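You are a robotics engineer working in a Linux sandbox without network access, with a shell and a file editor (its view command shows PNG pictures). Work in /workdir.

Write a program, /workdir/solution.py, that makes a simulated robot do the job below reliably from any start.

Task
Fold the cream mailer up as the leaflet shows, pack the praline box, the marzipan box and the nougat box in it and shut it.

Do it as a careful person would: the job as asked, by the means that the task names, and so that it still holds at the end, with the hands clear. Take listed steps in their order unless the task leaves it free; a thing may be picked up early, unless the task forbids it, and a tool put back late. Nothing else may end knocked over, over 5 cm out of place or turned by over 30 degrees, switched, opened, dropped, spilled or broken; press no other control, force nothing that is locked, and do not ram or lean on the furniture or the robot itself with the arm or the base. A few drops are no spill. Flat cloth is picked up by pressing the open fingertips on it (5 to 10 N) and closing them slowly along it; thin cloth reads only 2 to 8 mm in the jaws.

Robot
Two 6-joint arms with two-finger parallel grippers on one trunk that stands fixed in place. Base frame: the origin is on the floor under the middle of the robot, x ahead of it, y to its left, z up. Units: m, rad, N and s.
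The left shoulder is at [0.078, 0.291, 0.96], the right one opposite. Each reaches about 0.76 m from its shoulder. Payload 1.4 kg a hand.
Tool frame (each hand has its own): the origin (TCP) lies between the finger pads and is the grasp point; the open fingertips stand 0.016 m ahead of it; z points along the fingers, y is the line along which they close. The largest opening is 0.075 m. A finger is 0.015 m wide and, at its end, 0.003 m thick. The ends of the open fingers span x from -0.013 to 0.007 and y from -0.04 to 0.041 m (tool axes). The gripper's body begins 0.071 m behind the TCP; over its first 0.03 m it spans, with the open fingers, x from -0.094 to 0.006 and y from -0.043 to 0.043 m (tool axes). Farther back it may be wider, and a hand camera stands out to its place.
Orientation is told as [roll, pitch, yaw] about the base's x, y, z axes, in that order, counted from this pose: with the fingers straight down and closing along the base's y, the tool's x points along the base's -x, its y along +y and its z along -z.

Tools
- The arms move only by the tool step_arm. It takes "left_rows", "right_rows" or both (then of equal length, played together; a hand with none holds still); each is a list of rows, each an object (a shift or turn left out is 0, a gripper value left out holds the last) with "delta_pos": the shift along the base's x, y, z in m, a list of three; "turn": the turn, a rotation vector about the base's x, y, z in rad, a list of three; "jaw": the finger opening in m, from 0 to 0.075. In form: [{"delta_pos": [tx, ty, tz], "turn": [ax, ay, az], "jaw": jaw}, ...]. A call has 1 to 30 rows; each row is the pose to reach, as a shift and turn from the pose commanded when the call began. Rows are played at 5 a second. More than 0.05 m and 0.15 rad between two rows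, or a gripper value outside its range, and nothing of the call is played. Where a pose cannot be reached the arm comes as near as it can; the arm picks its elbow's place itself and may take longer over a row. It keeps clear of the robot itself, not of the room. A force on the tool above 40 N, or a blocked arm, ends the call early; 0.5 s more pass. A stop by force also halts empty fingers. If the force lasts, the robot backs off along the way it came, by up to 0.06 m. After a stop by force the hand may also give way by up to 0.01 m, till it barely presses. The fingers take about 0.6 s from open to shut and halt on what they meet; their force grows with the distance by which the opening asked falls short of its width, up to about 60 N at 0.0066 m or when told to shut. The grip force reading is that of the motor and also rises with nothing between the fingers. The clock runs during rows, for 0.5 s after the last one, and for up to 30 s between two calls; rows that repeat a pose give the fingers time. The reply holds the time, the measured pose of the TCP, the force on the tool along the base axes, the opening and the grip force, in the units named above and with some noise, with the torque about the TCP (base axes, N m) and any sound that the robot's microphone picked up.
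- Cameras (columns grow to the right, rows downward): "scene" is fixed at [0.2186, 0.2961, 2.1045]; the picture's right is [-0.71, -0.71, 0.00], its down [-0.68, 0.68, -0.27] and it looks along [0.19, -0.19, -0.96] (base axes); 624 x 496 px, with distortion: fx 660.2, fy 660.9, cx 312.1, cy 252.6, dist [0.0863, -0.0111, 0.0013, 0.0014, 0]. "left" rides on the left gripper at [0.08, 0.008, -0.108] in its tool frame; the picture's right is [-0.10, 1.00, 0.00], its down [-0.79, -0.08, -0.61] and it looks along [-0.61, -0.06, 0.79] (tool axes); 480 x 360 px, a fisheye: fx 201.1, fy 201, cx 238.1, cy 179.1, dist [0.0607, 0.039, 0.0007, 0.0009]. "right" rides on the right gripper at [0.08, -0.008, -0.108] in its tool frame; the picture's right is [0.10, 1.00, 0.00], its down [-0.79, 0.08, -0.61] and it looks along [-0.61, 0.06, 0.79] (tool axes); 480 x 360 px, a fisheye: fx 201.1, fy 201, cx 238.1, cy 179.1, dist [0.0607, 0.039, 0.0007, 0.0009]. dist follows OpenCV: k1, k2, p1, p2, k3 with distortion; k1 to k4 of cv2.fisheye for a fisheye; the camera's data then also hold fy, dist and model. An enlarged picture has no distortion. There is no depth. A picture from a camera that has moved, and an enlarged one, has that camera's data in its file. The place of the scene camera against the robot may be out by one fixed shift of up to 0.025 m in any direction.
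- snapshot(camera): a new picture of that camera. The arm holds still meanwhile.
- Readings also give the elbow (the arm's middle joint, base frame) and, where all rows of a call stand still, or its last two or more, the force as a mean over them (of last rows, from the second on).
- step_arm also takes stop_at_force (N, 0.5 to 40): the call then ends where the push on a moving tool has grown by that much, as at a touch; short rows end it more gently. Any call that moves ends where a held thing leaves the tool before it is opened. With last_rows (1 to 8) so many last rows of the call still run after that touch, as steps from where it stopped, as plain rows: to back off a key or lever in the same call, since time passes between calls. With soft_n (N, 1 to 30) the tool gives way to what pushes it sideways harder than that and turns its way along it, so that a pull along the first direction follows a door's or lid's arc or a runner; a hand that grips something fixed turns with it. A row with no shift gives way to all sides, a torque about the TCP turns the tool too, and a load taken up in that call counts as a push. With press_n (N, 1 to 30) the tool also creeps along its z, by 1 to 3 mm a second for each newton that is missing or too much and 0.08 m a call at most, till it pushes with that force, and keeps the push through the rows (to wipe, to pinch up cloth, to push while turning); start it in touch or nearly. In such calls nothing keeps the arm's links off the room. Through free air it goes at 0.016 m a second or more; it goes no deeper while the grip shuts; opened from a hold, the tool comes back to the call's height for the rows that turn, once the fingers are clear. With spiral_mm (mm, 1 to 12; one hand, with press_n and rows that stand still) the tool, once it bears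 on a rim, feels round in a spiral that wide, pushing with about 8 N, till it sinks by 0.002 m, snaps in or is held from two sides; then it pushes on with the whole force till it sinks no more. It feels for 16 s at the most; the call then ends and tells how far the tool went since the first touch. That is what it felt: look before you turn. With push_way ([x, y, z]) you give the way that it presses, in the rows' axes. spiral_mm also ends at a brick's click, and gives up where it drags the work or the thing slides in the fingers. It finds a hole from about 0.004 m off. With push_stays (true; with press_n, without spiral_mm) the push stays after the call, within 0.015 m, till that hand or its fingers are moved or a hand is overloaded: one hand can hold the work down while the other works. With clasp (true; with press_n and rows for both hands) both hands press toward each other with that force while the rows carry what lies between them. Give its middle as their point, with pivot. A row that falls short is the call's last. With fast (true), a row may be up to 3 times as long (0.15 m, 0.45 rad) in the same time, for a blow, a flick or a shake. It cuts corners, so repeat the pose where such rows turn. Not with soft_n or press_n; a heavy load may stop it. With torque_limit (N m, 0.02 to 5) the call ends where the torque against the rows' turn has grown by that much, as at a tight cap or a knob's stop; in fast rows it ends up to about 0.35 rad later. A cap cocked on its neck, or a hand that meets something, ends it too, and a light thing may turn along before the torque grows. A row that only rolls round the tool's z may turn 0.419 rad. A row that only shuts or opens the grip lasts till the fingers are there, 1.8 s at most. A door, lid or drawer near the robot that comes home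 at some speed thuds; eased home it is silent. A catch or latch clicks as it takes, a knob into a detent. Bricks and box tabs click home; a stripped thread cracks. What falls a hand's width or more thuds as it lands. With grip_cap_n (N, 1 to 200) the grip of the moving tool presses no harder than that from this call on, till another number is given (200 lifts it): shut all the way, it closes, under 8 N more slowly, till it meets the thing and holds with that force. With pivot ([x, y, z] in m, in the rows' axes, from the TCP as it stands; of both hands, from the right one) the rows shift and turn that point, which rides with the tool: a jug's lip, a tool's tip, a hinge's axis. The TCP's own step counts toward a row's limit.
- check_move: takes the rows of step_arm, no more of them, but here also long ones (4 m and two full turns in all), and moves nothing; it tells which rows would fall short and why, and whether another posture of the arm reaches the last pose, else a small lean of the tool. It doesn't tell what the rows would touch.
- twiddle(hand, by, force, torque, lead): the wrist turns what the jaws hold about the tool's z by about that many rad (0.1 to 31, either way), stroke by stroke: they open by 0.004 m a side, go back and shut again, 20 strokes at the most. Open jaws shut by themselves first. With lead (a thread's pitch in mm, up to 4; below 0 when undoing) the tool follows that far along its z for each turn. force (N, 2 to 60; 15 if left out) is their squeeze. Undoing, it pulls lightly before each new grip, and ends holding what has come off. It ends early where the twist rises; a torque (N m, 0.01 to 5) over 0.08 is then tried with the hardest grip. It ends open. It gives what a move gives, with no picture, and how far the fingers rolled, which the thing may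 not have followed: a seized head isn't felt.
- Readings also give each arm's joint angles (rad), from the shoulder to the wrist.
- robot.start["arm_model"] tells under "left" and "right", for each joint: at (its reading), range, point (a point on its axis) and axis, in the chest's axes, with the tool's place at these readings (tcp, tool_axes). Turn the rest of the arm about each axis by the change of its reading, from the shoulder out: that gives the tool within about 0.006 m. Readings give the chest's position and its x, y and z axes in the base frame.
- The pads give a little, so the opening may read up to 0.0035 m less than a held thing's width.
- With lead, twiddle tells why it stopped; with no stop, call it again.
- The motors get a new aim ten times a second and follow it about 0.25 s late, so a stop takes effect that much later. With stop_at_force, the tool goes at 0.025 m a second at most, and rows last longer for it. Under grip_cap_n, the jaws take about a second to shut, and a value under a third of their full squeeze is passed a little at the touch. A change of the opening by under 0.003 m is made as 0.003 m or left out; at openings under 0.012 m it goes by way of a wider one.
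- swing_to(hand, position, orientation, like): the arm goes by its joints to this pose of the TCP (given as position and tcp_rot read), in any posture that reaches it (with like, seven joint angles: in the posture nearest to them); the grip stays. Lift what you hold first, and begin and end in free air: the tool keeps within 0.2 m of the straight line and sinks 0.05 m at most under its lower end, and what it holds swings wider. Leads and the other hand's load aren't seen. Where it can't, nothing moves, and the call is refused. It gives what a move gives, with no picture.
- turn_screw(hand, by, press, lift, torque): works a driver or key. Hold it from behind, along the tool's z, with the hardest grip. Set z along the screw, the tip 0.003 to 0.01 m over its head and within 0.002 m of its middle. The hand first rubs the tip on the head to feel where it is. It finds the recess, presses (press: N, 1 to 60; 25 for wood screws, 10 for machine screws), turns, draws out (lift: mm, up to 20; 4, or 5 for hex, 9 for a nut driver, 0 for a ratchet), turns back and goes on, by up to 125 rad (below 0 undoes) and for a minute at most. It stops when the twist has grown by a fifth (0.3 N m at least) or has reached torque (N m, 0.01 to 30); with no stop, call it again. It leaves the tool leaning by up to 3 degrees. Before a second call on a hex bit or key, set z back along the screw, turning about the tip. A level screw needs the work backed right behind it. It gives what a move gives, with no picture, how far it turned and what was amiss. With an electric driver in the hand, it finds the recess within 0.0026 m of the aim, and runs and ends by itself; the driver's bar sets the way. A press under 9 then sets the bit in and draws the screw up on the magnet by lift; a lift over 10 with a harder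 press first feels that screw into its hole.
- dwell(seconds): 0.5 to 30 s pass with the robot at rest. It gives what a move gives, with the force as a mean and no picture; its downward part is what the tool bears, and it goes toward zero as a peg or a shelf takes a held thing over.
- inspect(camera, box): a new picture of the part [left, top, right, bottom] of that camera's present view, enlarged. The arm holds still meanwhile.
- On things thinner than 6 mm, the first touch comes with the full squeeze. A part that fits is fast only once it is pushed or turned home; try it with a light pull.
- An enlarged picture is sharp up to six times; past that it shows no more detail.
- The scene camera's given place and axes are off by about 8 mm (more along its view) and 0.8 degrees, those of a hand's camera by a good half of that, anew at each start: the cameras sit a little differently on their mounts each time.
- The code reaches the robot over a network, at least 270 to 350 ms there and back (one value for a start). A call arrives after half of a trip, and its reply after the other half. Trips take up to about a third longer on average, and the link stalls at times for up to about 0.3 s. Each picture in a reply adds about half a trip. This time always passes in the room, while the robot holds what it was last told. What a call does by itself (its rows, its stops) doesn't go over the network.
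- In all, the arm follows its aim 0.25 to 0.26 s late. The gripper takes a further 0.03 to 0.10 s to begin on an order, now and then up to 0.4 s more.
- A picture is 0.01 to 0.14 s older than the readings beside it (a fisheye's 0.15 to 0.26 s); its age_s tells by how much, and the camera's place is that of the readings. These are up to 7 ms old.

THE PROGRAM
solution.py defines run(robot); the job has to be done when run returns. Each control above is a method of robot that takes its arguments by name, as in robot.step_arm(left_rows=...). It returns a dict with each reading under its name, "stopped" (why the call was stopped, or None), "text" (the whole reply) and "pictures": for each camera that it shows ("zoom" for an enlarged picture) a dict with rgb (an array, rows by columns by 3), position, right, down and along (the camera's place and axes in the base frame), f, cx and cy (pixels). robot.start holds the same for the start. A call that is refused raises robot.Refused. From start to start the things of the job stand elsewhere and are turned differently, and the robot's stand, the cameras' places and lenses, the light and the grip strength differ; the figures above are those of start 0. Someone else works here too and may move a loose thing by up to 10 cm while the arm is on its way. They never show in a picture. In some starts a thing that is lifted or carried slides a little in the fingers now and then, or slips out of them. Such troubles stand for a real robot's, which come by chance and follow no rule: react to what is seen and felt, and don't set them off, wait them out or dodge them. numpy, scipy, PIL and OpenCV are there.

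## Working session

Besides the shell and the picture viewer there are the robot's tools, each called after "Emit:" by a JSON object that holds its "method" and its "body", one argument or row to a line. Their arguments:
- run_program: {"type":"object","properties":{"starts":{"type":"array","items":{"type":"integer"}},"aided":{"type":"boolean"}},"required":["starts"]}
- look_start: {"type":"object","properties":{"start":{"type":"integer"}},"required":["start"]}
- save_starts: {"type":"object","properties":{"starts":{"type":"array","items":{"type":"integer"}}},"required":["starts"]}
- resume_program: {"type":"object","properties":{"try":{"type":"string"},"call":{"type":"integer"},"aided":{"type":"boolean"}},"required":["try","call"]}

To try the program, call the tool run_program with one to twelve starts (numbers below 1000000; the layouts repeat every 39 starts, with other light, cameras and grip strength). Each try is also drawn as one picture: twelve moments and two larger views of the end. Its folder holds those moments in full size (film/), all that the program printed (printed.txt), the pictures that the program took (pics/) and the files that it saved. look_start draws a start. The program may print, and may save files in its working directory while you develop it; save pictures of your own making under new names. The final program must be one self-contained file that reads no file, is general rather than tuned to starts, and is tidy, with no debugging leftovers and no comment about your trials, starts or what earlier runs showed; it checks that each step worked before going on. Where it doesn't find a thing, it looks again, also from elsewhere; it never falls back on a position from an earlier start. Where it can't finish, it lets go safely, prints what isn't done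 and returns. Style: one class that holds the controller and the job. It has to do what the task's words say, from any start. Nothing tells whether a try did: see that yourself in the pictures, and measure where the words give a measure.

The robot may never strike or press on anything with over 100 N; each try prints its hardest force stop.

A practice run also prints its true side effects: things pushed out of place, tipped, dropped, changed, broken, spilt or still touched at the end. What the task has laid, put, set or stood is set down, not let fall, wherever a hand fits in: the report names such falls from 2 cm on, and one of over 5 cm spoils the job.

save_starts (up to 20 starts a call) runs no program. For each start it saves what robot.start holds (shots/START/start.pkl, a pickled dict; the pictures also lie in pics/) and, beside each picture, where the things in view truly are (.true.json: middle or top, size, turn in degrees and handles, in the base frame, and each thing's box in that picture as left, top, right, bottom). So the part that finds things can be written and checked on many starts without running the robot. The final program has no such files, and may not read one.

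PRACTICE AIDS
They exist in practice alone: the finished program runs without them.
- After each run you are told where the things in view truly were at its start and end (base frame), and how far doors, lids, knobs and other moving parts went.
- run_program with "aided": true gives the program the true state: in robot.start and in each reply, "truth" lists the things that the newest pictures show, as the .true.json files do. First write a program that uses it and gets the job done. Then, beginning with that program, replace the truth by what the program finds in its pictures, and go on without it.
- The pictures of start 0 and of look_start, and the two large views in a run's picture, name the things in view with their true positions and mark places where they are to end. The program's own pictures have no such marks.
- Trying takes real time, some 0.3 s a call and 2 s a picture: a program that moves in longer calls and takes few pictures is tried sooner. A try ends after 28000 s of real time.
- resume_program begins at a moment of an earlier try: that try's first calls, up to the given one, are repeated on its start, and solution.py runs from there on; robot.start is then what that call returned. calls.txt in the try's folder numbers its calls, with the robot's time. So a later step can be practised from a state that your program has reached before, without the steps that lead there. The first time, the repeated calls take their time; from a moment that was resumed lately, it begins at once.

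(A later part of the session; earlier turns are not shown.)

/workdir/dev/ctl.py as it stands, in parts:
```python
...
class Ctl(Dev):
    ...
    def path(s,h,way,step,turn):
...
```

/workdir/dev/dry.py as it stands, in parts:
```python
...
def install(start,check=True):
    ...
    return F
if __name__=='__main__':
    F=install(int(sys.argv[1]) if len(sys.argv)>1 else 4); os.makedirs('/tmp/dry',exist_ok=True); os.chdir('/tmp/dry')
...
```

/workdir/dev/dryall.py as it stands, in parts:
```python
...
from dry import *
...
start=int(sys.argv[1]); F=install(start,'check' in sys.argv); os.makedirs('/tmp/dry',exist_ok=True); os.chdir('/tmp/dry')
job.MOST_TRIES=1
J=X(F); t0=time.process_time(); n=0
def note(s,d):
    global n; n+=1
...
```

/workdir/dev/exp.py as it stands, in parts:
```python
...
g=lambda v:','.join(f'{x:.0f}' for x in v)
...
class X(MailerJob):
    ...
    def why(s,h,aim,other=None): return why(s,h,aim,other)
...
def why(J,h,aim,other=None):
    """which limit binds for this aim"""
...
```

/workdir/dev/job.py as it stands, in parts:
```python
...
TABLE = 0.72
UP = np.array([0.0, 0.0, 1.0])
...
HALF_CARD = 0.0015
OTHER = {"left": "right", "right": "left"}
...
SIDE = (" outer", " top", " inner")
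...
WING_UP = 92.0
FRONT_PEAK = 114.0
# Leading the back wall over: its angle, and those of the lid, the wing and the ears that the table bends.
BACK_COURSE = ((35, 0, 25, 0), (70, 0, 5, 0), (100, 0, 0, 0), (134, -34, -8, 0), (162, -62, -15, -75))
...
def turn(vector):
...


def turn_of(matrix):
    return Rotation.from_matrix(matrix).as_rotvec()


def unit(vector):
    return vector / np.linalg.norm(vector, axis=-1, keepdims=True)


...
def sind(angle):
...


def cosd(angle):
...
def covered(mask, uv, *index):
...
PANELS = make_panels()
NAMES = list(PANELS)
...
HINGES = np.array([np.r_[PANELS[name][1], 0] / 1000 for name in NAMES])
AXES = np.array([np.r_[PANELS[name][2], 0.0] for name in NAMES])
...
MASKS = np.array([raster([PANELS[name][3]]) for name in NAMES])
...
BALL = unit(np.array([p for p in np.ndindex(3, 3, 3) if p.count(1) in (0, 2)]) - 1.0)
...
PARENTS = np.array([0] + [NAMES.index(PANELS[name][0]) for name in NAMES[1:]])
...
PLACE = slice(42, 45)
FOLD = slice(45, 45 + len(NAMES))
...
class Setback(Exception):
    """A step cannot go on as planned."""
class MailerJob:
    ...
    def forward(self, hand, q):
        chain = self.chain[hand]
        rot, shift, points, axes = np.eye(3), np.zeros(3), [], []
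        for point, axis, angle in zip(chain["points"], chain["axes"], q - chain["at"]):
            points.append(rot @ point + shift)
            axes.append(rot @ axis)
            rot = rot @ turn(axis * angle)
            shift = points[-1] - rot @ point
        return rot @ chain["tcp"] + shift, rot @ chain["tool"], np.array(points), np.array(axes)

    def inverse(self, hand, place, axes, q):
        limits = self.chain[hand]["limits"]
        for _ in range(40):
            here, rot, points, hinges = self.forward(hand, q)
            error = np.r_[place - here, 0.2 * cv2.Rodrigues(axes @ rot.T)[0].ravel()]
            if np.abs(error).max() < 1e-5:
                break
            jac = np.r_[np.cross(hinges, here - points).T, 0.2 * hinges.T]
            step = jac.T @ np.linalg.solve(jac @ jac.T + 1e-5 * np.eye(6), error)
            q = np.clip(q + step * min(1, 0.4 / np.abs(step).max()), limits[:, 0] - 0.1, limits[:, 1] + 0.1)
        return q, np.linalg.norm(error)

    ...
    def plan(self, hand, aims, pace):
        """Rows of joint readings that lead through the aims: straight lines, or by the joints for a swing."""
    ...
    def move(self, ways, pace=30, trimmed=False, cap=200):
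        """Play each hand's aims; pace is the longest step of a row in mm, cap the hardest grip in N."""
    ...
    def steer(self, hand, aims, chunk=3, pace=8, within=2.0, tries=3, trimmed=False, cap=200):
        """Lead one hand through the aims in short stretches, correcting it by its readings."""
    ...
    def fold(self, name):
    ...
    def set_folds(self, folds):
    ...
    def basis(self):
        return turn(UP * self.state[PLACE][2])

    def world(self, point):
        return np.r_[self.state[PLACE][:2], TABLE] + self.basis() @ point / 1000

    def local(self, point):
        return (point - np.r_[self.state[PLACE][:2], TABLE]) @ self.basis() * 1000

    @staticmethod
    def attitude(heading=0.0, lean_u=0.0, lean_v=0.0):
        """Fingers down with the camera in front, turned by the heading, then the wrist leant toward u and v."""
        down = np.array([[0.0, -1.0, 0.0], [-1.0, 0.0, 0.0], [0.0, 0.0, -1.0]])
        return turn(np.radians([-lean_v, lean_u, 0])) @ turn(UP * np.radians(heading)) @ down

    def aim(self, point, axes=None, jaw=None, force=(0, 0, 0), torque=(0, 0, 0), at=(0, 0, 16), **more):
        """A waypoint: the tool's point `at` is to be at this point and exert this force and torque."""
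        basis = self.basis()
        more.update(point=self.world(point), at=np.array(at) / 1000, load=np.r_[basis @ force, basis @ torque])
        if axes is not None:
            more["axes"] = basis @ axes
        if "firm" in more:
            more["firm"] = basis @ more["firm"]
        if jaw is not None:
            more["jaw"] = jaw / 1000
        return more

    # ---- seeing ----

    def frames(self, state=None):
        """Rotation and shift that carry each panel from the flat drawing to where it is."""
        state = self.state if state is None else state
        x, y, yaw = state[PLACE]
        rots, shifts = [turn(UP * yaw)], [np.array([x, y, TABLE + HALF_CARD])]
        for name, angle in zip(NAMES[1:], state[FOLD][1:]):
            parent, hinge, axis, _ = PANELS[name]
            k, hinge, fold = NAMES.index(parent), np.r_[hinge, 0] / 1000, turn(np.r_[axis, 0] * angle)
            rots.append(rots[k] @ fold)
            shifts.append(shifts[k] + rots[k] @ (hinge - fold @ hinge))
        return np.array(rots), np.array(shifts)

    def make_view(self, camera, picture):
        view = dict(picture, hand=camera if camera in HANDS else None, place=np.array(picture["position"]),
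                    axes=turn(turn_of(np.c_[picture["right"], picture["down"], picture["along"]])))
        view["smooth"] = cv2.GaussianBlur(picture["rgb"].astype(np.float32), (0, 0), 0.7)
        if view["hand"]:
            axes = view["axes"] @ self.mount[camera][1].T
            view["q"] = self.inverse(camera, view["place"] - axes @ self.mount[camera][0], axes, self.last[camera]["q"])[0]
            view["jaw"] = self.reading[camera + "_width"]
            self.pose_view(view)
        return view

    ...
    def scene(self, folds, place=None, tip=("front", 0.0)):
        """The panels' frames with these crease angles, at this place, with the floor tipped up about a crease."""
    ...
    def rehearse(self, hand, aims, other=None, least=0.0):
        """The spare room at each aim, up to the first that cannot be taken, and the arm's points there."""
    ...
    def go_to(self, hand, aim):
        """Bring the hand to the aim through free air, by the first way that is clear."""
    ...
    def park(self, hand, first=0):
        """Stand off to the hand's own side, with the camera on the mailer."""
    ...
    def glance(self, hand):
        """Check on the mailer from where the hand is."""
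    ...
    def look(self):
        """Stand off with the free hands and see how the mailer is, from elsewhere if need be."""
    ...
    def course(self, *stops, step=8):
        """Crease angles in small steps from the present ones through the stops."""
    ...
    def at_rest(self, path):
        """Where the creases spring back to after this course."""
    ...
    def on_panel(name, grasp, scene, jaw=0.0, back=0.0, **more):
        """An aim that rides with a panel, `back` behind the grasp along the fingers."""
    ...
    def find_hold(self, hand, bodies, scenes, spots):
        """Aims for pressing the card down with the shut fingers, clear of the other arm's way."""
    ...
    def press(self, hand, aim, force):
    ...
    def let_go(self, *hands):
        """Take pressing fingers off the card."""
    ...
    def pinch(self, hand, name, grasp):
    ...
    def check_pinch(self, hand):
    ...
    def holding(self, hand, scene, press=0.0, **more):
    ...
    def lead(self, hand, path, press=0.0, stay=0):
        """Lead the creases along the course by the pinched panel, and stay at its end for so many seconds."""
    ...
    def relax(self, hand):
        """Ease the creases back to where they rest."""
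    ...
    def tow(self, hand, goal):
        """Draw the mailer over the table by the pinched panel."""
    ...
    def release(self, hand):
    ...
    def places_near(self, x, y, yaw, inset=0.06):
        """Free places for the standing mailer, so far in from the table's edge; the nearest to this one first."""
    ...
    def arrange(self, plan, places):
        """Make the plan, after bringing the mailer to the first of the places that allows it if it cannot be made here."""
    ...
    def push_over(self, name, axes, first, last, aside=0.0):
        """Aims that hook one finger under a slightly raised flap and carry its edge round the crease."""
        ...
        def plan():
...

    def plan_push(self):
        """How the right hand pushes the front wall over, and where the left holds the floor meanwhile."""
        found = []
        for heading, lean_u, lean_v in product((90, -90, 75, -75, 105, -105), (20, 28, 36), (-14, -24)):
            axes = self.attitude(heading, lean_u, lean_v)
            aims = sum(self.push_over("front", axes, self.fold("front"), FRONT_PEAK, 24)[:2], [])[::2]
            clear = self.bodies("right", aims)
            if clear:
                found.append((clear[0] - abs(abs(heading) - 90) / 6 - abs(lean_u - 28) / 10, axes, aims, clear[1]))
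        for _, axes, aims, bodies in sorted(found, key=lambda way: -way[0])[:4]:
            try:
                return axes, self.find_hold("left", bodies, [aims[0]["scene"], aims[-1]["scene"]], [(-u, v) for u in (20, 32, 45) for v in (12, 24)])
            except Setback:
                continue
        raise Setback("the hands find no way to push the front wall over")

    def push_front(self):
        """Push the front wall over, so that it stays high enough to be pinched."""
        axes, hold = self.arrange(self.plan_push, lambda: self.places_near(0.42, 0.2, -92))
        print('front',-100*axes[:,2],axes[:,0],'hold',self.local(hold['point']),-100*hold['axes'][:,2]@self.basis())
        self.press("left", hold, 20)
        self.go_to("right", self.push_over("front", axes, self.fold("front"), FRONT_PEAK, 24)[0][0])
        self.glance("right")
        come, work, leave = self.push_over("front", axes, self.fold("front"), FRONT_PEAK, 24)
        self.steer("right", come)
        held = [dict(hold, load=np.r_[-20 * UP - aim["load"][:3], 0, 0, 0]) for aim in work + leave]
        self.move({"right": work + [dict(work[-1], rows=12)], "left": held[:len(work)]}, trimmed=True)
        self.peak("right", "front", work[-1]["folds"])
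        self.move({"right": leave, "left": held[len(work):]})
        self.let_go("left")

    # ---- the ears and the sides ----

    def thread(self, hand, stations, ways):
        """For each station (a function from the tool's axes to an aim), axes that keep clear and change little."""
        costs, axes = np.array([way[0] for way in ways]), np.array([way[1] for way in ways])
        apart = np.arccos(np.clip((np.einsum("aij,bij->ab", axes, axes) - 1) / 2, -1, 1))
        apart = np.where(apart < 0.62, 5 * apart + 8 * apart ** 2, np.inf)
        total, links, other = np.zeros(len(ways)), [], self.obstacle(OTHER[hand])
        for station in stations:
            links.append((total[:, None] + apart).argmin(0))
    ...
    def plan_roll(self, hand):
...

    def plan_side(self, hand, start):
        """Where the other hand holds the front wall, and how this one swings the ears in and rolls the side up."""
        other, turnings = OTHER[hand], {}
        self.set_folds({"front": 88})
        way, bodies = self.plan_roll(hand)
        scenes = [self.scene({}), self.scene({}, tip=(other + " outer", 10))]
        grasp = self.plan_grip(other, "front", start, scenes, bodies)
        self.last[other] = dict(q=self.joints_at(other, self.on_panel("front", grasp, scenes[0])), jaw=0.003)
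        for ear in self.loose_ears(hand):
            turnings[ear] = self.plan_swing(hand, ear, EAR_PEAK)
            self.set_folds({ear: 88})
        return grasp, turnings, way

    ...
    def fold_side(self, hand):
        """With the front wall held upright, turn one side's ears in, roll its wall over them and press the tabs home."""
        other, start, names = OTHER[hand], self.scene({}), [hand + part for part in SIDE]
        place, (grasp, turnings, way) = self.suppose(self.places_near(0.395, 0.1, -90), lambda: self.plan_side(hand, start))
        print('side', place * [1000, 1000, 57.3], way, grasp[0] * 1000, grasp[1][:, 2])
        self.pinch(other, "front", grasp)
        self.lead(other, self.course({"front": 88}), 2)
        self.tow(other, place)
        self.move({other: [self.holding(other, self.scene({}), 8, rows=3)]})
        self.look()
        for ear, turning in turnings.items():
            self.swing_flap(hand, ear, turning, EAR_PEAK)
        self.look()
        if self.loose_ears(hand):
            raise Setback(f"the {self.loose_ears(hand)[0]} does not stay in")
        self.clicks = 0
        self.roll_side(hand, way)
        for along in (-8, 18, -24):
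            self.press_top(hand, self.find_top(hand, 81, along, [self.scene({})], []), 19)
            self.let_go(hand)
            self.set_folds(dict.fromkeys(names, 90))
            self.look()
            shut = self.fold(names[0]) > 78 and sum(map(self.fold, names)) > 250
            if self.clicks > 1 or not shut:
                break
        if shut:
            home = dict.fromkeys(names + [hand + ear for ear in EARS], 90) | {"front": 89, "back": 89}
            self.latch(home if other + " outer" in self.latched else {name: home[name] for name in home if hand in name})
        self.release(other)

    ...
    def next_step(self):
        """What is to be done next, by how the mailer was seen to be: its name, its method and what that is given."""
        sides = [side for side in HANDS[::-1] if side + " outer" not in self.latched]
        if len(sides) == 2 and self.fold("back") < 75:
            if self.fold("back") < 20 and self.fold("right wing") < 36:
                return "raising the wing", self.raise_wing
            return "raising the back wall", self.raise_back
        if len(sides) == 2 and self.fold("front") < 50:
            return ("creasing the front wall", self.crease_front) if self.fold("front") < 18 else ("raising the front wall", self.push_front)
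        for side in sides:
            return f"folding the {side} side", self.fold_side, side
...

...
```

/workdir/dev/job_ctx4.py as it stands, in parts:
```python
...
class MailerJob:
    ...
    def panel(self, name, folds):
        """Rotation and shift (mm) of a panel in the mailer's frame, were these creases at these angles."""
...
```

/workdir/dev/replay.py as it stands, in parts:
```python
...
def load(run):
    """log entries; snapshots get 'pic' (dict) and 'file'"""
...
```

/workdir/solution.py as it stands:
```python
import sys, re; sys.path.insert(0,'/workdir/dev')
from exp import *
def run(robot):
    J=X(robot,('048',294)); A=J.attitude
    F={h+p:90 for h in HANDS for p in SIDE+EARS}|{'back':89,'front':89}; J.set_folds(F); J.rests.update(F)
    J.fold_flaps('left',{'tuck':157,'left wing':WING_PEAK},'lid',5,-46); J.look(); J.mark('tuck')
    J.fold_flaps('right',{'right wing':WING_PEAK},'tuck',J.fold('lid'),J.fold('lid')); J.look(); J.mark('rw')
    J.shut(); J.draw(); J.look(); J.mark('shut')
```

```bash
cd /workdir; export OMP_NUM_THREADS=1; cat > /tmp/d1.py <<'E'
import sys; sys.path.insert(0,'/workdir/dev')
from dry import *
F=install(12,False); os.makedirs('/tmp/dry',exist_ok=True); os.chdir('/tmp/dry')
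J=X(F); J.__dict__.update(pickle.load(open('/tmp/dry/s12_3.pkl','rb')))
J.blocks={'platform':PLATFORM}
J.set_folds({'front':31,'right wing':45}); J.rests['front']=31
J.obstacle=lambda h:cKDTree(np.zeros((1,3)))
for cx,cy,yaw in ((.42,.2,-92),(.445,.24,-92),(.42,.12,-92),(.39,.12,-92),(.42,.28,-92),(.42,.2,-102),(.39,.2,-92)):
  J.state[PLACE]=cx,cy,np.radians(yaw); print(cx,cy,yaw)
  for peak in (114,80):
   n=0
   for heading, lean_u, lean_v in product((90,-90), (-10,-20,-30), (-14, -24)):
    axes = J.attitude(heading, lean_u, lean_v)
    aims = sum(J.push_over("front", axes, J.fold("front"), peak, -24)[:2], [])[::2]
    sp,b=J.rehearse('left',aims)
    if len(sp)<len(aims):
        if peak==114 and heading==90 and lean_u==-20: print('   ',heading,lean_u,lean_v,len(sp),len(aims), J.why('left',aims[len(sp)]))
        continue
    try:
        h=J.find_hold('right',b,[aims[0]['scene'],aims[-1]['scene']],[(u,v) for u in (20,32,45,60) for v in (12,)])
        other=cKDTree(np.concatenate(b)); z=-h['axes'][:,2]@J.basis(); x=h['axes'][:,0]@J.basis()
        print('  ',peak,heading,lean_u,lean_v,round(min(sp)),'hold',g(J.local(h['point'])[:2]),g(z*100),'cam',g(x*100),J.why('right',dict(h,scene=aims[-1]['scene']),other))
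    except Setback: print('  ',peak,heading,lean_u,lean_v,'no hold')
E
python3 /tmp/d1.py 2>&1 | cut -c1-150 | head -90
```

```text
0.42 0.2 -92
   114 90 -10 -14 no hold
   114 90 -10 -24 no hold
   114 90 -20 -14 no hold
   114 90 -20 -24 5 hold 60,12 38,-33,86 cam 76,-41,-50 front@6,22,-53=0 right front ear@6,22,-53=2 right wing@-23,-46,-60=3
   114 90 -30 -14 2 hold 60,12 39,-0,92 cam 80,50,-34 lid@6,-46,-60=2 right wing@6,-46,-60=2 right front ear@-9,46,-60=4
   114 90 -30 -24 4 hold 60,12 39,-0,92 cam 80,50,-34 lid@6,-46,-60=2 right wing@6,-46,-60=2 right front ear@-9,46,-60=4
   114 -90 -10 -14 no hold
   114 -90 -10 -24 no hold
   114 -90 -20 -14 no hold
   114 -90 -20 -24 no hold
   114 -90 -30 -14 no hold
   114 -90 -30 -24 no hold
   80 90 -10 -14 12 hold 45,12 53,-32,78 cam 68,-39,-62 right front ear@67,22,-97=0 right wing@-23,-46,-60=4 other=5
   80 90 -10 -24 3 hold 45,12 38,-33,86 cam 76,-41,-50 right front ear@67,22,-97=8 floor@6,5,-1=8 other=9
   80 90 -20 -14 9 hold 45,12 38,-33,86 cam 76,-41,-50 other=4 right front ear@67,22,-97=8 floor@6,5,-1=8
   80 90 -20 -24 5 hold 60,12 20,-34,92 cam 83,-44,-35 other=9 lid@-96,-46,-60=9 floor@6,5,-1=10
   80 90 -30 -14 2 hold 60,12 20,-34,92 cam 83,-44,-35 other=7 lid@-96,-46,-60=9 floor@6,5,-1=10
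   80 90 -30 -24 4 hold 60,12 20,-34,92 cam 83,-44,-35 lid@-96,-46,-60=9 floor@6,5,-1=10 right wing@-9,-46,-60=10
   80 -90 -10 -14 no hold
   80 -90 -10 -24 no hold
   80 -90 -20 -14 no hold
   80 -90 -20 -24 no hold
   80 -90 -30 -14 no hold
   80 -90 -30 -24 1 hold 45,12 37,-49,79 cam 37,-70,-61 right wing@-52,-46,-60=4 right front ear@67,-22,-97=5 floor@6,-5,-1=7
0.445 0.24 -92
   114 90 -10 -14 no hold
   114 90 -10 -24 no hold
   114 90 -20 -14 no hold
   114 90 -20 -24 no hold
   114 90 -30 -14 no hold
   114 90 -30 -24 no hold
   114 -90 -10 -14 no hold
   114 -90 -10 -24 no hold
   114 -90 -20 -14 no hold
   114 -90 -20 -24 no hold
   114 -90 -30 -14 no hold
   114 -90 -30 -24 no hold
   80 90 -10 -14 12 hold 45,12 53,-32,78 cam 68,-39,-62 right front ear@67,22,-97=0 right wing@-23,-46,-60=4 other=5
   80 90 -10 -24 12 hold 45,12 37,-49,79 cam 37,-70,-61 other=4 right wing@-52,-46,-60=4 right front ear@67,-22,-97=5
   80 90 -20 -14 9 hold 60,12 54,-16,82 cam 75,53,-39 right wing@6,-46,-60=1 front@-52,46,-60=3 right front ear@-52,46,-60=6
   80 90 -20 -24 10 hold 45,12 37,-49,79 cam 37,-70,-61 right wing@-52,-46,-60=4 right front ear@67,-22,-97=5 floor@6,-5,-1=7
   80 90 -30 -14 2 hold 32,12 53,-32,78 cam 84,10,-53 front@6,46,-85=5 right front ear@6,46,-85=5 floor@6,5,-1=6
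   80 90 -30 -24 4 hold 32,12 53,-32,78 cam 84,10,-53 front@6,46,-85=5 right front ear@6,46,-85=5 floor@6,5,-1=6
   80 -90 -10 -14 no hold
   80 -90 -10 -24 no hold
   80 -90 -20 -14 no hold
   80 -90 -20 -24 no hold
   80 -90 -30 -14 no hold
   80 -90 -30 -24 10 hold 45,12 37,-49,79 cam 37,-70,-61 right wing@-52,-46,-60=4 right front ear@67,-22,-97=5 floor@6,-5,-1=7
0.42 0.12 -92
   114 90 -10 -14 no hold
   114 90 -10 -24 no hold
   114 90 -20 -14 no hold
   114 90 -20 -24 3 hold 60,12 38,-33,86 cam 76,-41,-50 front@6,22,-53=0 right front ear@6,22,-53=2 right wing@-23,-46,-60=3
   114 90 -30 -14 2 hold 45,12 39,-0,92 cam 80,50,-34 front@-9,46,-60=1 lid@6,-46,-60=2 right front ear@-9,46,-60=4
   114 90 -30 -24 2 hold 60,12 21,0,98 cam 85,50,-18 other=-3 front@-61,19,-42=2 lid@6,-46,-60=2
   114 -90 -10 -14 no hold
   114 -90 -10 -24 no hold
   114 -90 -20 -14 no hold
   114 -90 -20 -24 no hold
   114 -90 -30 -14 no hold
   114 -90 -30 -24 no hold
   80 90 -10 -14 7 hold 45,12 53,-32,78 cam 68,-39,-62 right front ear@67,22,-97=0 right wing@-23,-46,-60=4 other=5
   80 90 -10 -24 4 hold 45,12 38,-33,86 cam 76,-41,-50 right front ear@67,22,-97=8 floor@6,5,-1=8 other=9
   80 90 -20 -14 9 hold 60,12 21,0,98 cam 85,50,-18 lid@6,-46,-60=2 other=3 right wing@38,0,-125=11
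   80 90 -20 -24 3 hold 60,12 20,-34,92 cam 83,-44,-35 other=9 lid@-96,-46,-60=9 floor@6,5,-1=10
   80 90 -30 -14 2 hold 60,12 20,-34,92 cam 83,-44,-35 other=8 lid@-96,-46,-60=9 floor@6,5,-1=10
   80 90 -30 -24 2 hold 60,12 20,-34,92 cam 83,-44,-35 lid@-96,-46,-60=9 floor@6,5,-1=10 right wing@-9,-46,-60=10
   80 -90 -10 -14 no hold
   80 -90 -10 -24 no hold
   80 -90 -20 -14 no hold
   80 -90 -20 -24 no hold
   80 -90 -30 -14 no hold
   80 -90 -30 -24 5 hold 45,12 37,-49,79 cam 37,-70,-61 right wing@-52,-46,-60=4 right front ear@67,-22,-97=5 floor@6,-5,-1=7
0.39 0.12 -92
   114 90 -10 -14 no hold
   114 90 -20 -14 no hold
    90 -20 -24 0 7 joint2=-5 platform@arm=25 left front ear@-34,0,-15=35
   114 90 -30 -14 2 hold 45,12 39,-0,92 cam 80,50,-34 front@-9,46,-60=1 lid@6,-46,-60=2 right front ear@-9,46,-60=4
   114 -90 -10 -14 no hold
   114 -90 -10 -24 no hold
   114 -90 -20 -14 no hold
   114 -90 -20 -24 no hold
   114 -90 -30 -14 no hold
   80 90 -10 -14 4 hold 45,12 53,-32,78 cam 68,-39,-62 right front ear@67,22,-97=0 right wing@-23,-46,-60=4 other=5
   80 90 -20 -14 7 hold 60,12 21,0,98 cam 85,50,-18 lid@6,-46,-60=2 other=3 right wing@38,0,-125=11
   80 90 -30 -14 2 hold 60,12 20,-34,92 cam 83,-44,-35 other=8 lid@-96,-46,-60=9 floor@6,5,-1=10
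   80 -90 -10 -14 no hold
   80 -90 -10 -24 no hold
```

```bash
cd /workdir; for r in 041 042 043; do echo == $r; cut -c1-260 runs/${r}_*/printed.txt | tail -14; done
```

```text
== 041
#122 towed 317s r=115,79,98 e=0,-0,-1 r=0 F=0.4,-0.3,0.3 w=2   | 421,203,-93 BW=85 RBE=-38 L=-30
[towed call 123]
crease 11 11 [-40. -72.   4.] [-37.3 -48.6  79. ]
#127 peak 75 335s r=119,-112,155 e=5,1,-4 r=1 F=-6.5,-0.3,-2.6 w=2   | 383,203,-94 tilt74 FW=74 ROW=2 LFE=-4 LOW=4 BW=86 RBE=-38 LBE=-38 L=-29
#134 look 356s 424,206,-94 FW=31? BW=86? RBE=-38 LBE=-38? L=-31?
[ -2.4  -0.2 -10.2]
[creased call 136]
front right [ 46.5 -23.2  85.4] [ 0.9  0.1 -0.5] 24 hold [-75.  23.   4.] [-39.1   0.   92.1]
#145 peak 62,0,0 384s r=12,-73,65 e=-12,9,17 r=3 F=-0.5,2.8,-0.2 w=32   | 424,206,-94 FW=70 BW=86 RBE=-38? LBE=-38 L=-31
#146 peak 102,0,0 388s r=22,-25,65 e=-2,19,11 r=4 F=0.2,3.3,-0.8 w=32   | 429,204,-91 FW=108 BW=86 RBE=-38? LBE=-38 L=-31
#147 peak 142,-22,-22 391s r=27,2,45 e=3,15,9 r=3 F=-1.0,3.3,-6.7 w=32   | 429,204,-91 FW=140 RFE=-10 LFE=-10 BW=86 RBE=-38 LBE=-38 L=-31
#148 peak 158,-66,-66 393s r=26,5,39 e=2,10,16 r=3 F=-2.7,3.3,-11.3 w=32   | 429,204,-91 FW=146 RFE=-25 LFE=-25 BW=86 RBE=-38 LBE=-38 L=-31
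#154 look 411s 429,204,-90 FW=81? RFE=-10 LFE=-10 BW=86? RBE=-38 LBE=-38? L=-31?
[front call 154]
== 042
-28 -29 0 block0@103,-22,-133=-2 joint2=10 right inner@-67,-46,-60=33
-28 -36 0 block0@103,-22,-133=-6 joint3=6 right inner@-67,-46,-60=33
-3 -15 11 joint2=-99 right wing@-92,-22,-53=21 lid@-92,0,-53=24
(-15, -22)
Traceback (most recent call last):
  File "solution.py", line 10, in run
    gr=J.plan_grip(o,'front',[J.scene({}),J.scene({'front':88}),J.scene({'front':88},tip=('left outer',10))],b); print(gr[0]*1000,gr[1][:,2].round(1))
  File "/workdir/dev/job.py", line 857, in plan_grip
    raise GiveUp(f"the {hand} hand cannot take the {name}")
job.GiveUp: the left hand cannot take the front
== 043
-28 -15 10 joint2=-99 front@6,0,16=29 floor@6,0,16=31
-3 -15 8 joint2=-3 right wing@-92,-22,-53=27 lid@-92,0,-53=42
-3 -22 10 joint2=-99 floor@6,-2,16=31 table@6,-2,16=33
(-15, -29)
Traceback (most recent call last):
  File "solution.py", line 10, in run
    gr=J.plan_grip(o,'front',[J.scene({}),J.scene({'front':88}),J.scene({'front':88},tip=('left outer',10))],b); print(gr[0]*1000,gr[1][:,2].round(1))
  File "/workdir/dev/job.py", line 858, in plan_grip
    raise GiveUp(f"the {hand} hand cannot take the {name}")
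job.GiveUp: the left hand cannot take the front
```

```bash
cd /workdir; python3 - <<'E'
s=open('dev/job.py').read()
a=s.index('    def plan_push(self):'); b=s.index('    # ---- the ears and the sides ----')
s=s[:a]+'''    def plan_push(self):
        """The left hand's pinch on the front wall, its aims for pushing the wall up to that, and the right hand's hold."""
        found = []
        for slant, angle in product((0, 8, 16, 24), (62, 69, 76)):
            grasp = self.grasp((-0.03, -0.098, 0), (sind(slant), cosd(slant), 0), 1)
            aims = sum(self.push_aims(grasp, angle), [])[::2]
            clear = self.bodies("left", aims)
            if clear and self.farthest("left", "front", grasp, angle) > 112:
                found.append((clear[0] - angle / 4 + slant / 4, grasp, angle, aims, clear[1]))
        for _, grasp, angle, aims, bodies in sorted(found, key=lambda way: -way[0])[:3]:
            try:
                spots = [(u, v) for u in (40, 52, 64) for v in (4, 16, -8)]
                return grasp, angle, self.find_hold("right", bodies, [aims[0]["scene"], aims[-1]["scene"]], spots)
            except Setback:
                continue
        raise Setback("the hands find no way to push the front wall over")

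    def push_aims(self, grasp, angle):
        axes = self.basis().T @ self.on_panel("front", grasp, self.scene({"front": angle}))["axes"]
        return self.push_over("front", axes, self.fold("front"), angle, 1000 * grasp[0][0])[:2]

    def farthest(self, hand, name, grasp, first):
        """The angle up to which the hand can lead a panel by this pinch."""
        return first + 6 * len(self.rehearse(hand, (self.on_panel(name, grasp, self.scene({name: angle}), 0.003) for angle in range(first + 6, 150, 6)))[0])

    def push_front(self):
        """Push the front wall up between the fingers, pinch it and lead it over, so that it stays up."""
        grasp, angle, hold = self.arrange(self.plan_push, lambda: self.places_near(0.42, 0.2, -92))
        print('front',grasp[1][:,2],angle,self.farthest("left", "front", grasp, angle),'hold',self.local(hold['point']),-100*hold['axes'][:,2]@self.basis())
        self.press("right", hold, 20)
        self.go_to("left", self.push_aims(grasp, angle)[0][0])
        self.glance("left")
        come, work = self.push_aims(grasp, angle)
        self.steer("left", come)
        self.move({"left": work, "right": [dict(hold, load=np.r_[-20 * UP - aim["load"][:3], 0, 0, 0]) for aim in work]}, trimmed=True)
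        self.peak("left", "front", work[-1]["folds"])
        self.held["left"], scene = ("front", grasp), self.scene({})
        self.rests.update(self.at_rest([work[-1]["folds"]]))
        self.move({"left": [self.on_panel("front", grasp, scene, jaw, load=work[-1]["load"], rows=5, ease=jaw > 0) for jaw in (0.008, 0.0)]}, trimmed=True)
        self.check_pinch("left")
        self.lead("left", self.course({"front": angle}), 5)
        self.let_go("right")
        self.park("right")
        self.lead("left", self.course({"front": self.farthest("left", "front", grasp, angle)}), 5, 2)
        self.peak("left", "front", {})
        self.relax("left")
        self.release("left")

'''+s[b:]
a=s.index('    @staticmethod\n    def pinches(name):'); b=s.index('    @staticmethod\n    def on_panel(')
s=s[:a]+'''    @staticmethod
    def grasp(spot, into, side):
        """A pinch on the flat blank: the fingertips' spot and the tool's axes."""
        across = side * np.cross(UP, into)
        return np.array(spot), np.c_[across, np.cross(into, across), into]

    def pinches(self, name):
        """Ways to pinch a panel."""
        if name == "lid":
            for s, angle, v, side in product((1, -1), (0, 6, 12, 24, 36), (0.161, 0.169, 0.177), (1, -1)):
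                yield self.grasp((s * 0.068, v, 0), (-s * cosd(angle), -sind(angle), 0), side)
            return
        _, hinge, axis, outline = PANELS[name]
        outline, mask = np.array(outline) / 1000, MASKS[NAMES.index(name)]
        centre, out = (outline.min(0) + outline.max(0)) / 2, np.array([-axis[1], axis[0]])
        for angle in np.arange(-105, 106, 7.5):
            into = -turn(UP * np.radians(angle)) @ np.r_[out, 0]
            across = np.cross(UP, into)
            for share in (0, -0.14, 0.14, -0.28, 0.28):
                line = centre + across[:2] * share * np.ptp(outline @ across[:2]) - np.outer(np.arange(120) / 1000, into[:2])
                spot = line[np.argmin(covered(mask, line))] + 0.021 * into[:2]
                if covered(mask, spot + 0.008 * BALL[:, :2]).all() and (spot - np.array(hinge) / 1000) @ out > 0.018:
                    yield from (self.grasp(np.r_[spot, 0], into, side) for side in (1, -1))

'''+s[b:]
s=s.replace('FRONT_PEAK = 114.0\n','')
s=s.replace('''if len(sides) == 2 and self.fold("front") < 50:''','''if len(sides) == 2 and self.fold("front") < 54:''')
# speed
s=s.replace('''def turn_of(matrix):''','''def turns(axes, angles):
    """Rotation matrices about several axes."""
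    skew = axes[:, [[0, 2, 1], [2, 0, 0], [1, 0, 0]]] * [[0, -1, 1], [1, 0, -1], [-1, 1, 0]]
    return np.eye(3) + np.sin(angles)[:, None, None] * skew + (1 - np.cos(angles))[:, None, None] * (skew @ skew)


def chained(axes, points, angles, parents):
    """The poses, as 4 x 4 matrices, of links that each turn about a line on their parent; the first has none."""
    poses = np.tile(np.eye(4), (len(axes), 1, 1))
    poses[:, :3, :3] = turns(axes, angles)
    poses[:, :3, 3] = points - (poses[:, :3, :3] @ points[..., None])[..., 0]
    for k in range(1, len(poses)):
        poses[k] = poses[parents[k]] @ poses[k]
    return poses[:, :3, :3], poses[:, :3, 3]


def turn_of(matrix):''')
a=s.index('def turns(axes, angles):'); b=s.index('def turn_of(matrix):')
s=s[:a]+'''def linked(axes, points, angles, parents):
    """Rotations and shifts of links that each turn about a line on their parent; the first has none."""
    skew = axes[:, [[0, 2, 1], [2, 0, 0], [1, 0, 0]]] * [[0, -1, 1], [1, 0, -1], [-1, 1, 0]]
    change = np.sin(angles)[:, None, None] * skew + (1 - np.cos(angles))[:, None, None] * (skew @ skew)
    poses = np.zeros((len(axes), 4, 4))
    poses[:, :3] = np.concatenate([change, -change @ points[..., None]], 2)
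    poses += np.eye(4)
    for k in range(1, len(poses)):
        poses[k] = poses[parents[k]] @ poses[k]
    return poses[:, :3, :3], poses[:, :3, 3]


'''+s[b:]
a=s.index('        rot, shift, points, axes = np.eye(3), np.zeros(3), [], []'); b=s.index('    def inverse(self, hand, place, axes, q):')
s=s[:a]+'''        rots, shifts = linked(chain["axes"], chain["points"], q - chain["at"], range(-1, 5))
        points, axes = ((rots @ chain[key][..., None])[..., 0] for key in ("points", "axes"))
        return rots[-1] @ chain["tcp"] + shifts[-1], rots[-1] @ chain["tool"], points + shifts, axes

'''+s[b:]
a=s.index('        x, y, yaw = state[PLACE]\n        rots, shifts = [turn'); b=s.index('    def make_view(')
s=s[:a]+'''        (x, y, yaw), (rots, shifts) = state[PLACE], linked(AXES, HINGES, state[FOLD] * (np.arange(len(NAMES)) > 0), PARENTS)
        basis = turn(UP * yaw)
        return basis @ rots, shifts @ basis.T + (x, y, TABLE + HALF_CARD)

'''+s[b:]
s=s.replace('''def unit(vector):''','''def cross(a, b):
    return a[..., [1, 2, 0]] * b[..., [2, 0, 1]] - a[..., [2, 0, 1]] * b[..., [1, 2, 0]]


def unit(vector):''') if 0 else s
s=s.replace('''            error = np.r_[place - here, 0.2 * cv2.Rodrigues(axes @ rot.T)[0].ravel()]''','''            error = np.concatenate([place - here, 0.2 * cv2.Rodrigues(axes @ rot.T)[0].ravel()])''')
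s=s.replace('''            jac = np.r_[np.cross(hinges, here - points).T, 0.2 * hinges.T]''','''            jac = np.concatenate([np.cross(hinges, here - points), 0.2 * hinges], 1).T''')
open('dev/job.py','w').write(s)
E
export OMP_NUM_THREADS=1 OPENBLAS_NUM_THREADS=1; timeout 570 python3 dev/dryall.py 12 check 2>&1 | tail -70 | cut -c1-150
```

```text
== 1 raising the wing sim 12 cpu 1 at 421,167,-84
wing [ 17.2 -24.1  95.5] [ 17.2 -24.1  95.5] hold [-50. 181.   4.] 10.000000000000085
== 2 raising the back wall sim 97 cpu 16 at 355,200,-113
back 162.0 [113.1 184.8   0. ] [-1.  -0.3  0. ] [-60. -42.   4.]
crease [ 420.  200. -102.] 75.0 [-40. -82.   4.] [-37.3 -48.6  79. ]
   crease_front:1587 press:1229 (9 rows) left table -2@9
   raise_back:1554 crease_front:1593 (13 rows) left table -1@1, left~front -5@6, left~left front ear -4@7
== 3 raising the front wall sim 192 cpu 36 at 420,200,-102
front [0.4 0.9 0. ] 76 118 hold [64. -8.  4.] [ 38.3 -33.3  86.2]
   park:985 go_to:965 (14 rows) hands -0@1
== 4 folding the right side sim 245 cpu 40 at 420,200,-102
Setback in folding the right side: the hands find no place where they can work on the mailer.
LEFT: folding the right side sim 249 cpu 47
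```

```bash
cd /workdir; cat >> dev/dry.py <<'E'
def verbose():
    sup=X.suppose
    def suppose(s,places,plan):
        def p():
            try: return plan()
            except Setback as e: print('     at',g(s.state[PLACE]*[1000,1000,57.3]),e); raise
        if len(places)==0: print('     no places')
        return sup(s,places,p)
    X.suppose=suppose
def state(start,n):
    F=install(start,False); J=X(F); J.__dict__.update(pickle.load(open(f'/tmp/dry/s{start}_{n}.pkl','rb'))); print(g(J.state[PLACE]*[1000,1000,57.3]),{n:round(J.fold(n)) for n in NAMES if abs(J.fold(n))>1}); return J
E
python3 - <<'E'
s=open('/workdir/dev/dry.py').read()
a=s.index("if __name__=='__main__':"); b=s.index('def verbose():')
s=s[:a]+s[b:]+s[a:b]
open('/workdir/dev/dry.py','w').write(s)
s=open('/workdir/dev/dryall.py').read()
s=s.replace("job.MOST_TRIES=1\n","job.MOST_TRIES=1\nif 'v' in sys.argv: verbose()\n")
open('/workdir/dev/dryall.py','w').write(s)
E
export OMP_NUM_THREADS=1 OPENBLAS_NUM_THREADS=1; timeout 570 python3 dev/dryall.py 12 4 v 2>&1 | tail -70 | cut -c1-150
```

```text
== 4 folding the right side sim 0 cpu 0 at 420,200,-102
     at 395,100,-90 the left hand cannot take the front
     at 395,140,-90 the left hand cannot take the front
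     at 395,60,-90 the left hand cannot take the front
     at 370,100,-90 the left hand cannot take the front
     at 420,100,-90 the left hand cannot take the front
     at 395,100,-100 the left hand cannot take the front
     at 395,100,-80 the left hand cannot take the front
     at 370,140,-90 the left hand cannot take the front
     at 370,60,-90 the left hand cannot take the front
     at 420,140,-90 the left hand cannot take the front
     at 420,60,-90 the left hand cannot take the front
     at 395,140,-100 the left hand cannot take the front
     at 395,140,-80 the left hand cannot take the front
     at 395,60,-100 the left hand cannot take the front
Setback in folding the right side: the hands find no place where they can work on the mailer.
LEFT: folding the right side sim 4 cpu 6
```

```bash
cd /workdir; export OMP_NUM_THREADS=1; cat > /tmp/d1.py <<'E'
import sys; sys.path.insert(0,'/workdir/dev')
from dry import *
J=state(12,4); start=J.scene({})
J.state[PLACE]=.395,.1,np.radians(-90); J.set_folds({'front':88})
way,bodies=J.plan_roll('right'); print(way); other=cKDTree(np.concatenate(bodies))
scenes=[J.scene({}),J.scene({},tip=('left outer',10))]
for gr in J.pinches('front'):
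    A=[J.on_panel('front',gr,s,.003) for s in scenes]; B=[J.on_panel('front',gr,start,OPEN,b) for b in(0,.022,.045)]
    a=J.rehearse('left',A,other)[0]; b=J.rehearse('left',B)[0]
    if len(a)==2 or (len(b)==3 and gr[0][0]<-.02 and gr[1][0,2]>-.1): print(g(gr[0]*1000),g(gr[1][:,2]*100),'cam',g(gr[1][:,0]*100),'|',g(a),J.why('left',A[len(a)],other) if len(a)<2 else '','|',g(b),J.why('left',B[len(b)]) if len(b)<3 else '')
E
python3 /tmp/d1.py 2>&1 | cut -c1-190 | head -60
```

```text
420,200,-102 {'front': 64, 'back': 91, 'lid': -31, 'right back ear': -38, 'right wing': -2, 'left back ear': -38}
(-15, -15)
-38,-108,0 87,50,0 cam -50,87,0 | 6,0  |  joint5=-99 left front ear@6,15,-32=4 table@103,22,-97=5
-26,-106,0 79,61,0 cam -61,79,0 | 12,12  |  joint5=-99 table@103,-22,-97=16 left front ear@6,0,-32=16
-18,-104,0 71,71,0 cam -71,71,0 | 12,12  |  joint5=-99 left front ear@67,0,-97=30 front@6,0,-60=30
-51,-104,0 71,71,0 cam -71,71,0 | 4,4  |  joint5=-99 left front ear@6,0,-15=6 table@6,-2,16=30
-51,-104,0 71,71,0 cam 71,-71,-0 |  left front ear@-40,0,-32=-4 left inner@-92,0,-53=29 left top@-92,0,-53=30 | 10,10,12 
-43,-102,0 61,79,0 cam -79,61,0 | 12,12  |  joint5=-99 left front ear@6,0,-15=19 table@6,-2,16=30
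-43,-102,0 61,79,0 cam 79,-61,-0 |  left front ear@-49,0,-32=-4 joint5=25 front@-23,0,-60=32 | 10,11,12 
-74,-102,0 61,79,0 cam 79,-61,-0 |  left front ear@-26,0,-15=-4 joint5=35 front@103,0,-97=37 | 10,10,12 
-38,-101,0 50,87,0 cam -87,50,0 | 8,12  | 5,0 joint5=-99 left front ear@6,0,16=27 front@-73,0,-164=37
-38,-101,0 50,87,0 cam 87,-50,-0 |  left front ear@-41,0,-23=-4 other=19 joint5=19 | 10,12,12 
-67,-100,0 50,87,0 cam 87,-50,-0 |  left front ear@-34,0,-15=-4 joint5=28 front@103,0,-97=37 | 10,10,12 
-33,-99,0 38,92,0 cam -92,38,0 |  other=-11 left front ear@6,0,-23=30 front@-73,0,-164=37 | 12,12,9 
-33,-99,0 38,92,0 cam 92,-38,-0 |  other=-4 left front ear@-41,0,-23=-1 joint5=13 | 11,12,12 
-62,-99,0 38,92,0 cam -92,38,0 | 4,4  | 7,3 joint5=-1 left front ear@6,0,16=22 front@-96,0,-60=37
-62,-99,0 38,92,0 cam 92,-38,-0 |  left front ear@-22,0,-1=-4 joint5=21 other=22 | 10,11,12 
-30,-99,0 26,97,0 cam -97,26,0 |  other=-20 front@-15,0,-164=37 left front ear@6,0,-23=37 | 10,10,10 
-30,-99,0 26,97,0 cam 97,-26,-0 |  other=-16 left front ear@-41,0,-23=6 joint5=8 | 12,12,12 
-57,-99,0 26,97,0 cam -97,26,0 |  other=-5 left front ear@6,0,-8=12 front@-73,0,-164=37 | 12,11,12 
-57,-99,0 26,97,0 cam 97,-26,-0 |  left front ear@-28,0,-8=-4 other=1 joint5=15 | 10,12,12 
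-27,-97,0 13,99,0 cam -99,13,0 |  other=-21 front@-73,0,-164=37 floor@6,0,16=38 | 10,9,9 
-27,-97,0 13,99,0 cam 99,-13,-0 |  other=-18 joint5=3 left front ear@-41,0,-23=15 | 12,12,12 
-53,-98,0 13,99,0 cam -99,13,0 |  other=-21 left front ear@6,0,-1=19 front@-15,0,-164=37 | 10,9,9 
-53,-98,0 13,99,0 cam 99,-13,-0 |  other=-17 left front ear@-28,0,-8=-1 joint5=9 | 10,12,12 
-24,-98,0 0,100,0 cam -100,0,0 |  other=-20 front@-15,0,-164=37 floor@6,0,16=39 | 12,10,10 
-24,-98,0 0,100,0 cam 100,-0,-0 |  other=-19 joint5=-3 left front ear@-41,0,-23=24 | 12,11,10 
-49,-98,0 0,100,0 cam -100,0,0 |  other=-20 left front ear@6,0,16=25 front@-15,0,-164=37 | 11,9,9 
-49,-98,0 0,100,0 cam 100,-0,-0 |  other=-18 joint5=2 left front ear@-28,0,-8=6 | 12,12,12 
```

```bash
cd /workdir; python3 - <<'E'
s=open('dev/job.py').read()
s=s.replace('''    def plan_side(self, hand, start):
        """Where the other hand holds the front wall, and how this one swings the ears in and rolls the side up."""
        other, turnings = OTHER[hand], {}''','''    def plan_side(self, hand):
        """Where the other hand holds the front wall, and how this one swings the ears in and rolls the side up."""
        other, start, turnings = OTHER[hand], self.scene({}), {}''')
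s=s.replace('''        other, start, names = OTHER[hand], self.scene({}), [hand + part for part in SIDE]
        place, (grasp, turnings, way) = self.suppose(self.places_near(0.395, 0.1, -90), lambda: self.plan_side(hand, start))
        print('side', place * [1000, 1000, 57.3], way, grasp[0] * 1000, grasp[1][:, 2])
        self.pinch(other, "front", grasp)
        self.lead(other, self.course({"front": 88}), 2)
        self.tow(other, place)
        self.move({other: [self.holding(other, self.scene({}), 8, rows=3)]})
        self.look()
''','''        other, names = OTHER[hand], [hand + part for part in SIDE]
        grasp, turnings, way = self.arrange(lambda: self.plan_side(hand), lambda: self.places_near(0.395, 0.1, -90))
        print('side', self.state[PLACE] * [1000, 1000, 57.3], way, grasp[0] * 1000, grasp[1][:, 2])
        self.pinch(other, "front", grasp)
        self.lead(other, self.course({"front": 88}), 8)
        self.look()
''')
open('dev/job.py','w').write(s)
E
export OMP_NUM_THREADS=1 OPENBLAS_NUM_THREADS=1; timeout 570 python3 dev/dryall.py 12 4 v check 2>&1 | tail -70 | cut -c1-170
```

```text
== 4 folding the right side sim 0 cpu 0 at 420,200,-102
     at 420,200,-102 the left hand cannot take the front
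     at 395,100,-90 the right hand finds no way through 9
     at 395,140,-90 the right hand finds no way through 9
     at 395,60,-90 the right hand finds no way through 9
     at 370,100,-90 the left hand cannot take the front
     at 420,100,-90 the right hand finds no way through 2
     at 395,100,-100 the right hand finds no way through 9
     at 395,100,-80 the right hand finds no way through 1
     at 370,140,-90 the left hand cannot take the front
     at 370,60,-90 the right hand finds no way through 9
     at 420,140,-90 the right hand finds no way through 9
     at 420,60,-90 the right hand finds no way through 9
     at 395,140,-100 the right hand finds no way through 9
     at 395,140,-80 the left hand cannot take the front
     at 395,60,-100 the right hand finds no way through 9
Setback in folding the right side: the hands find no place where they can work on the mailer.
LEFT: folding the right side sim 4 cpu 41
```

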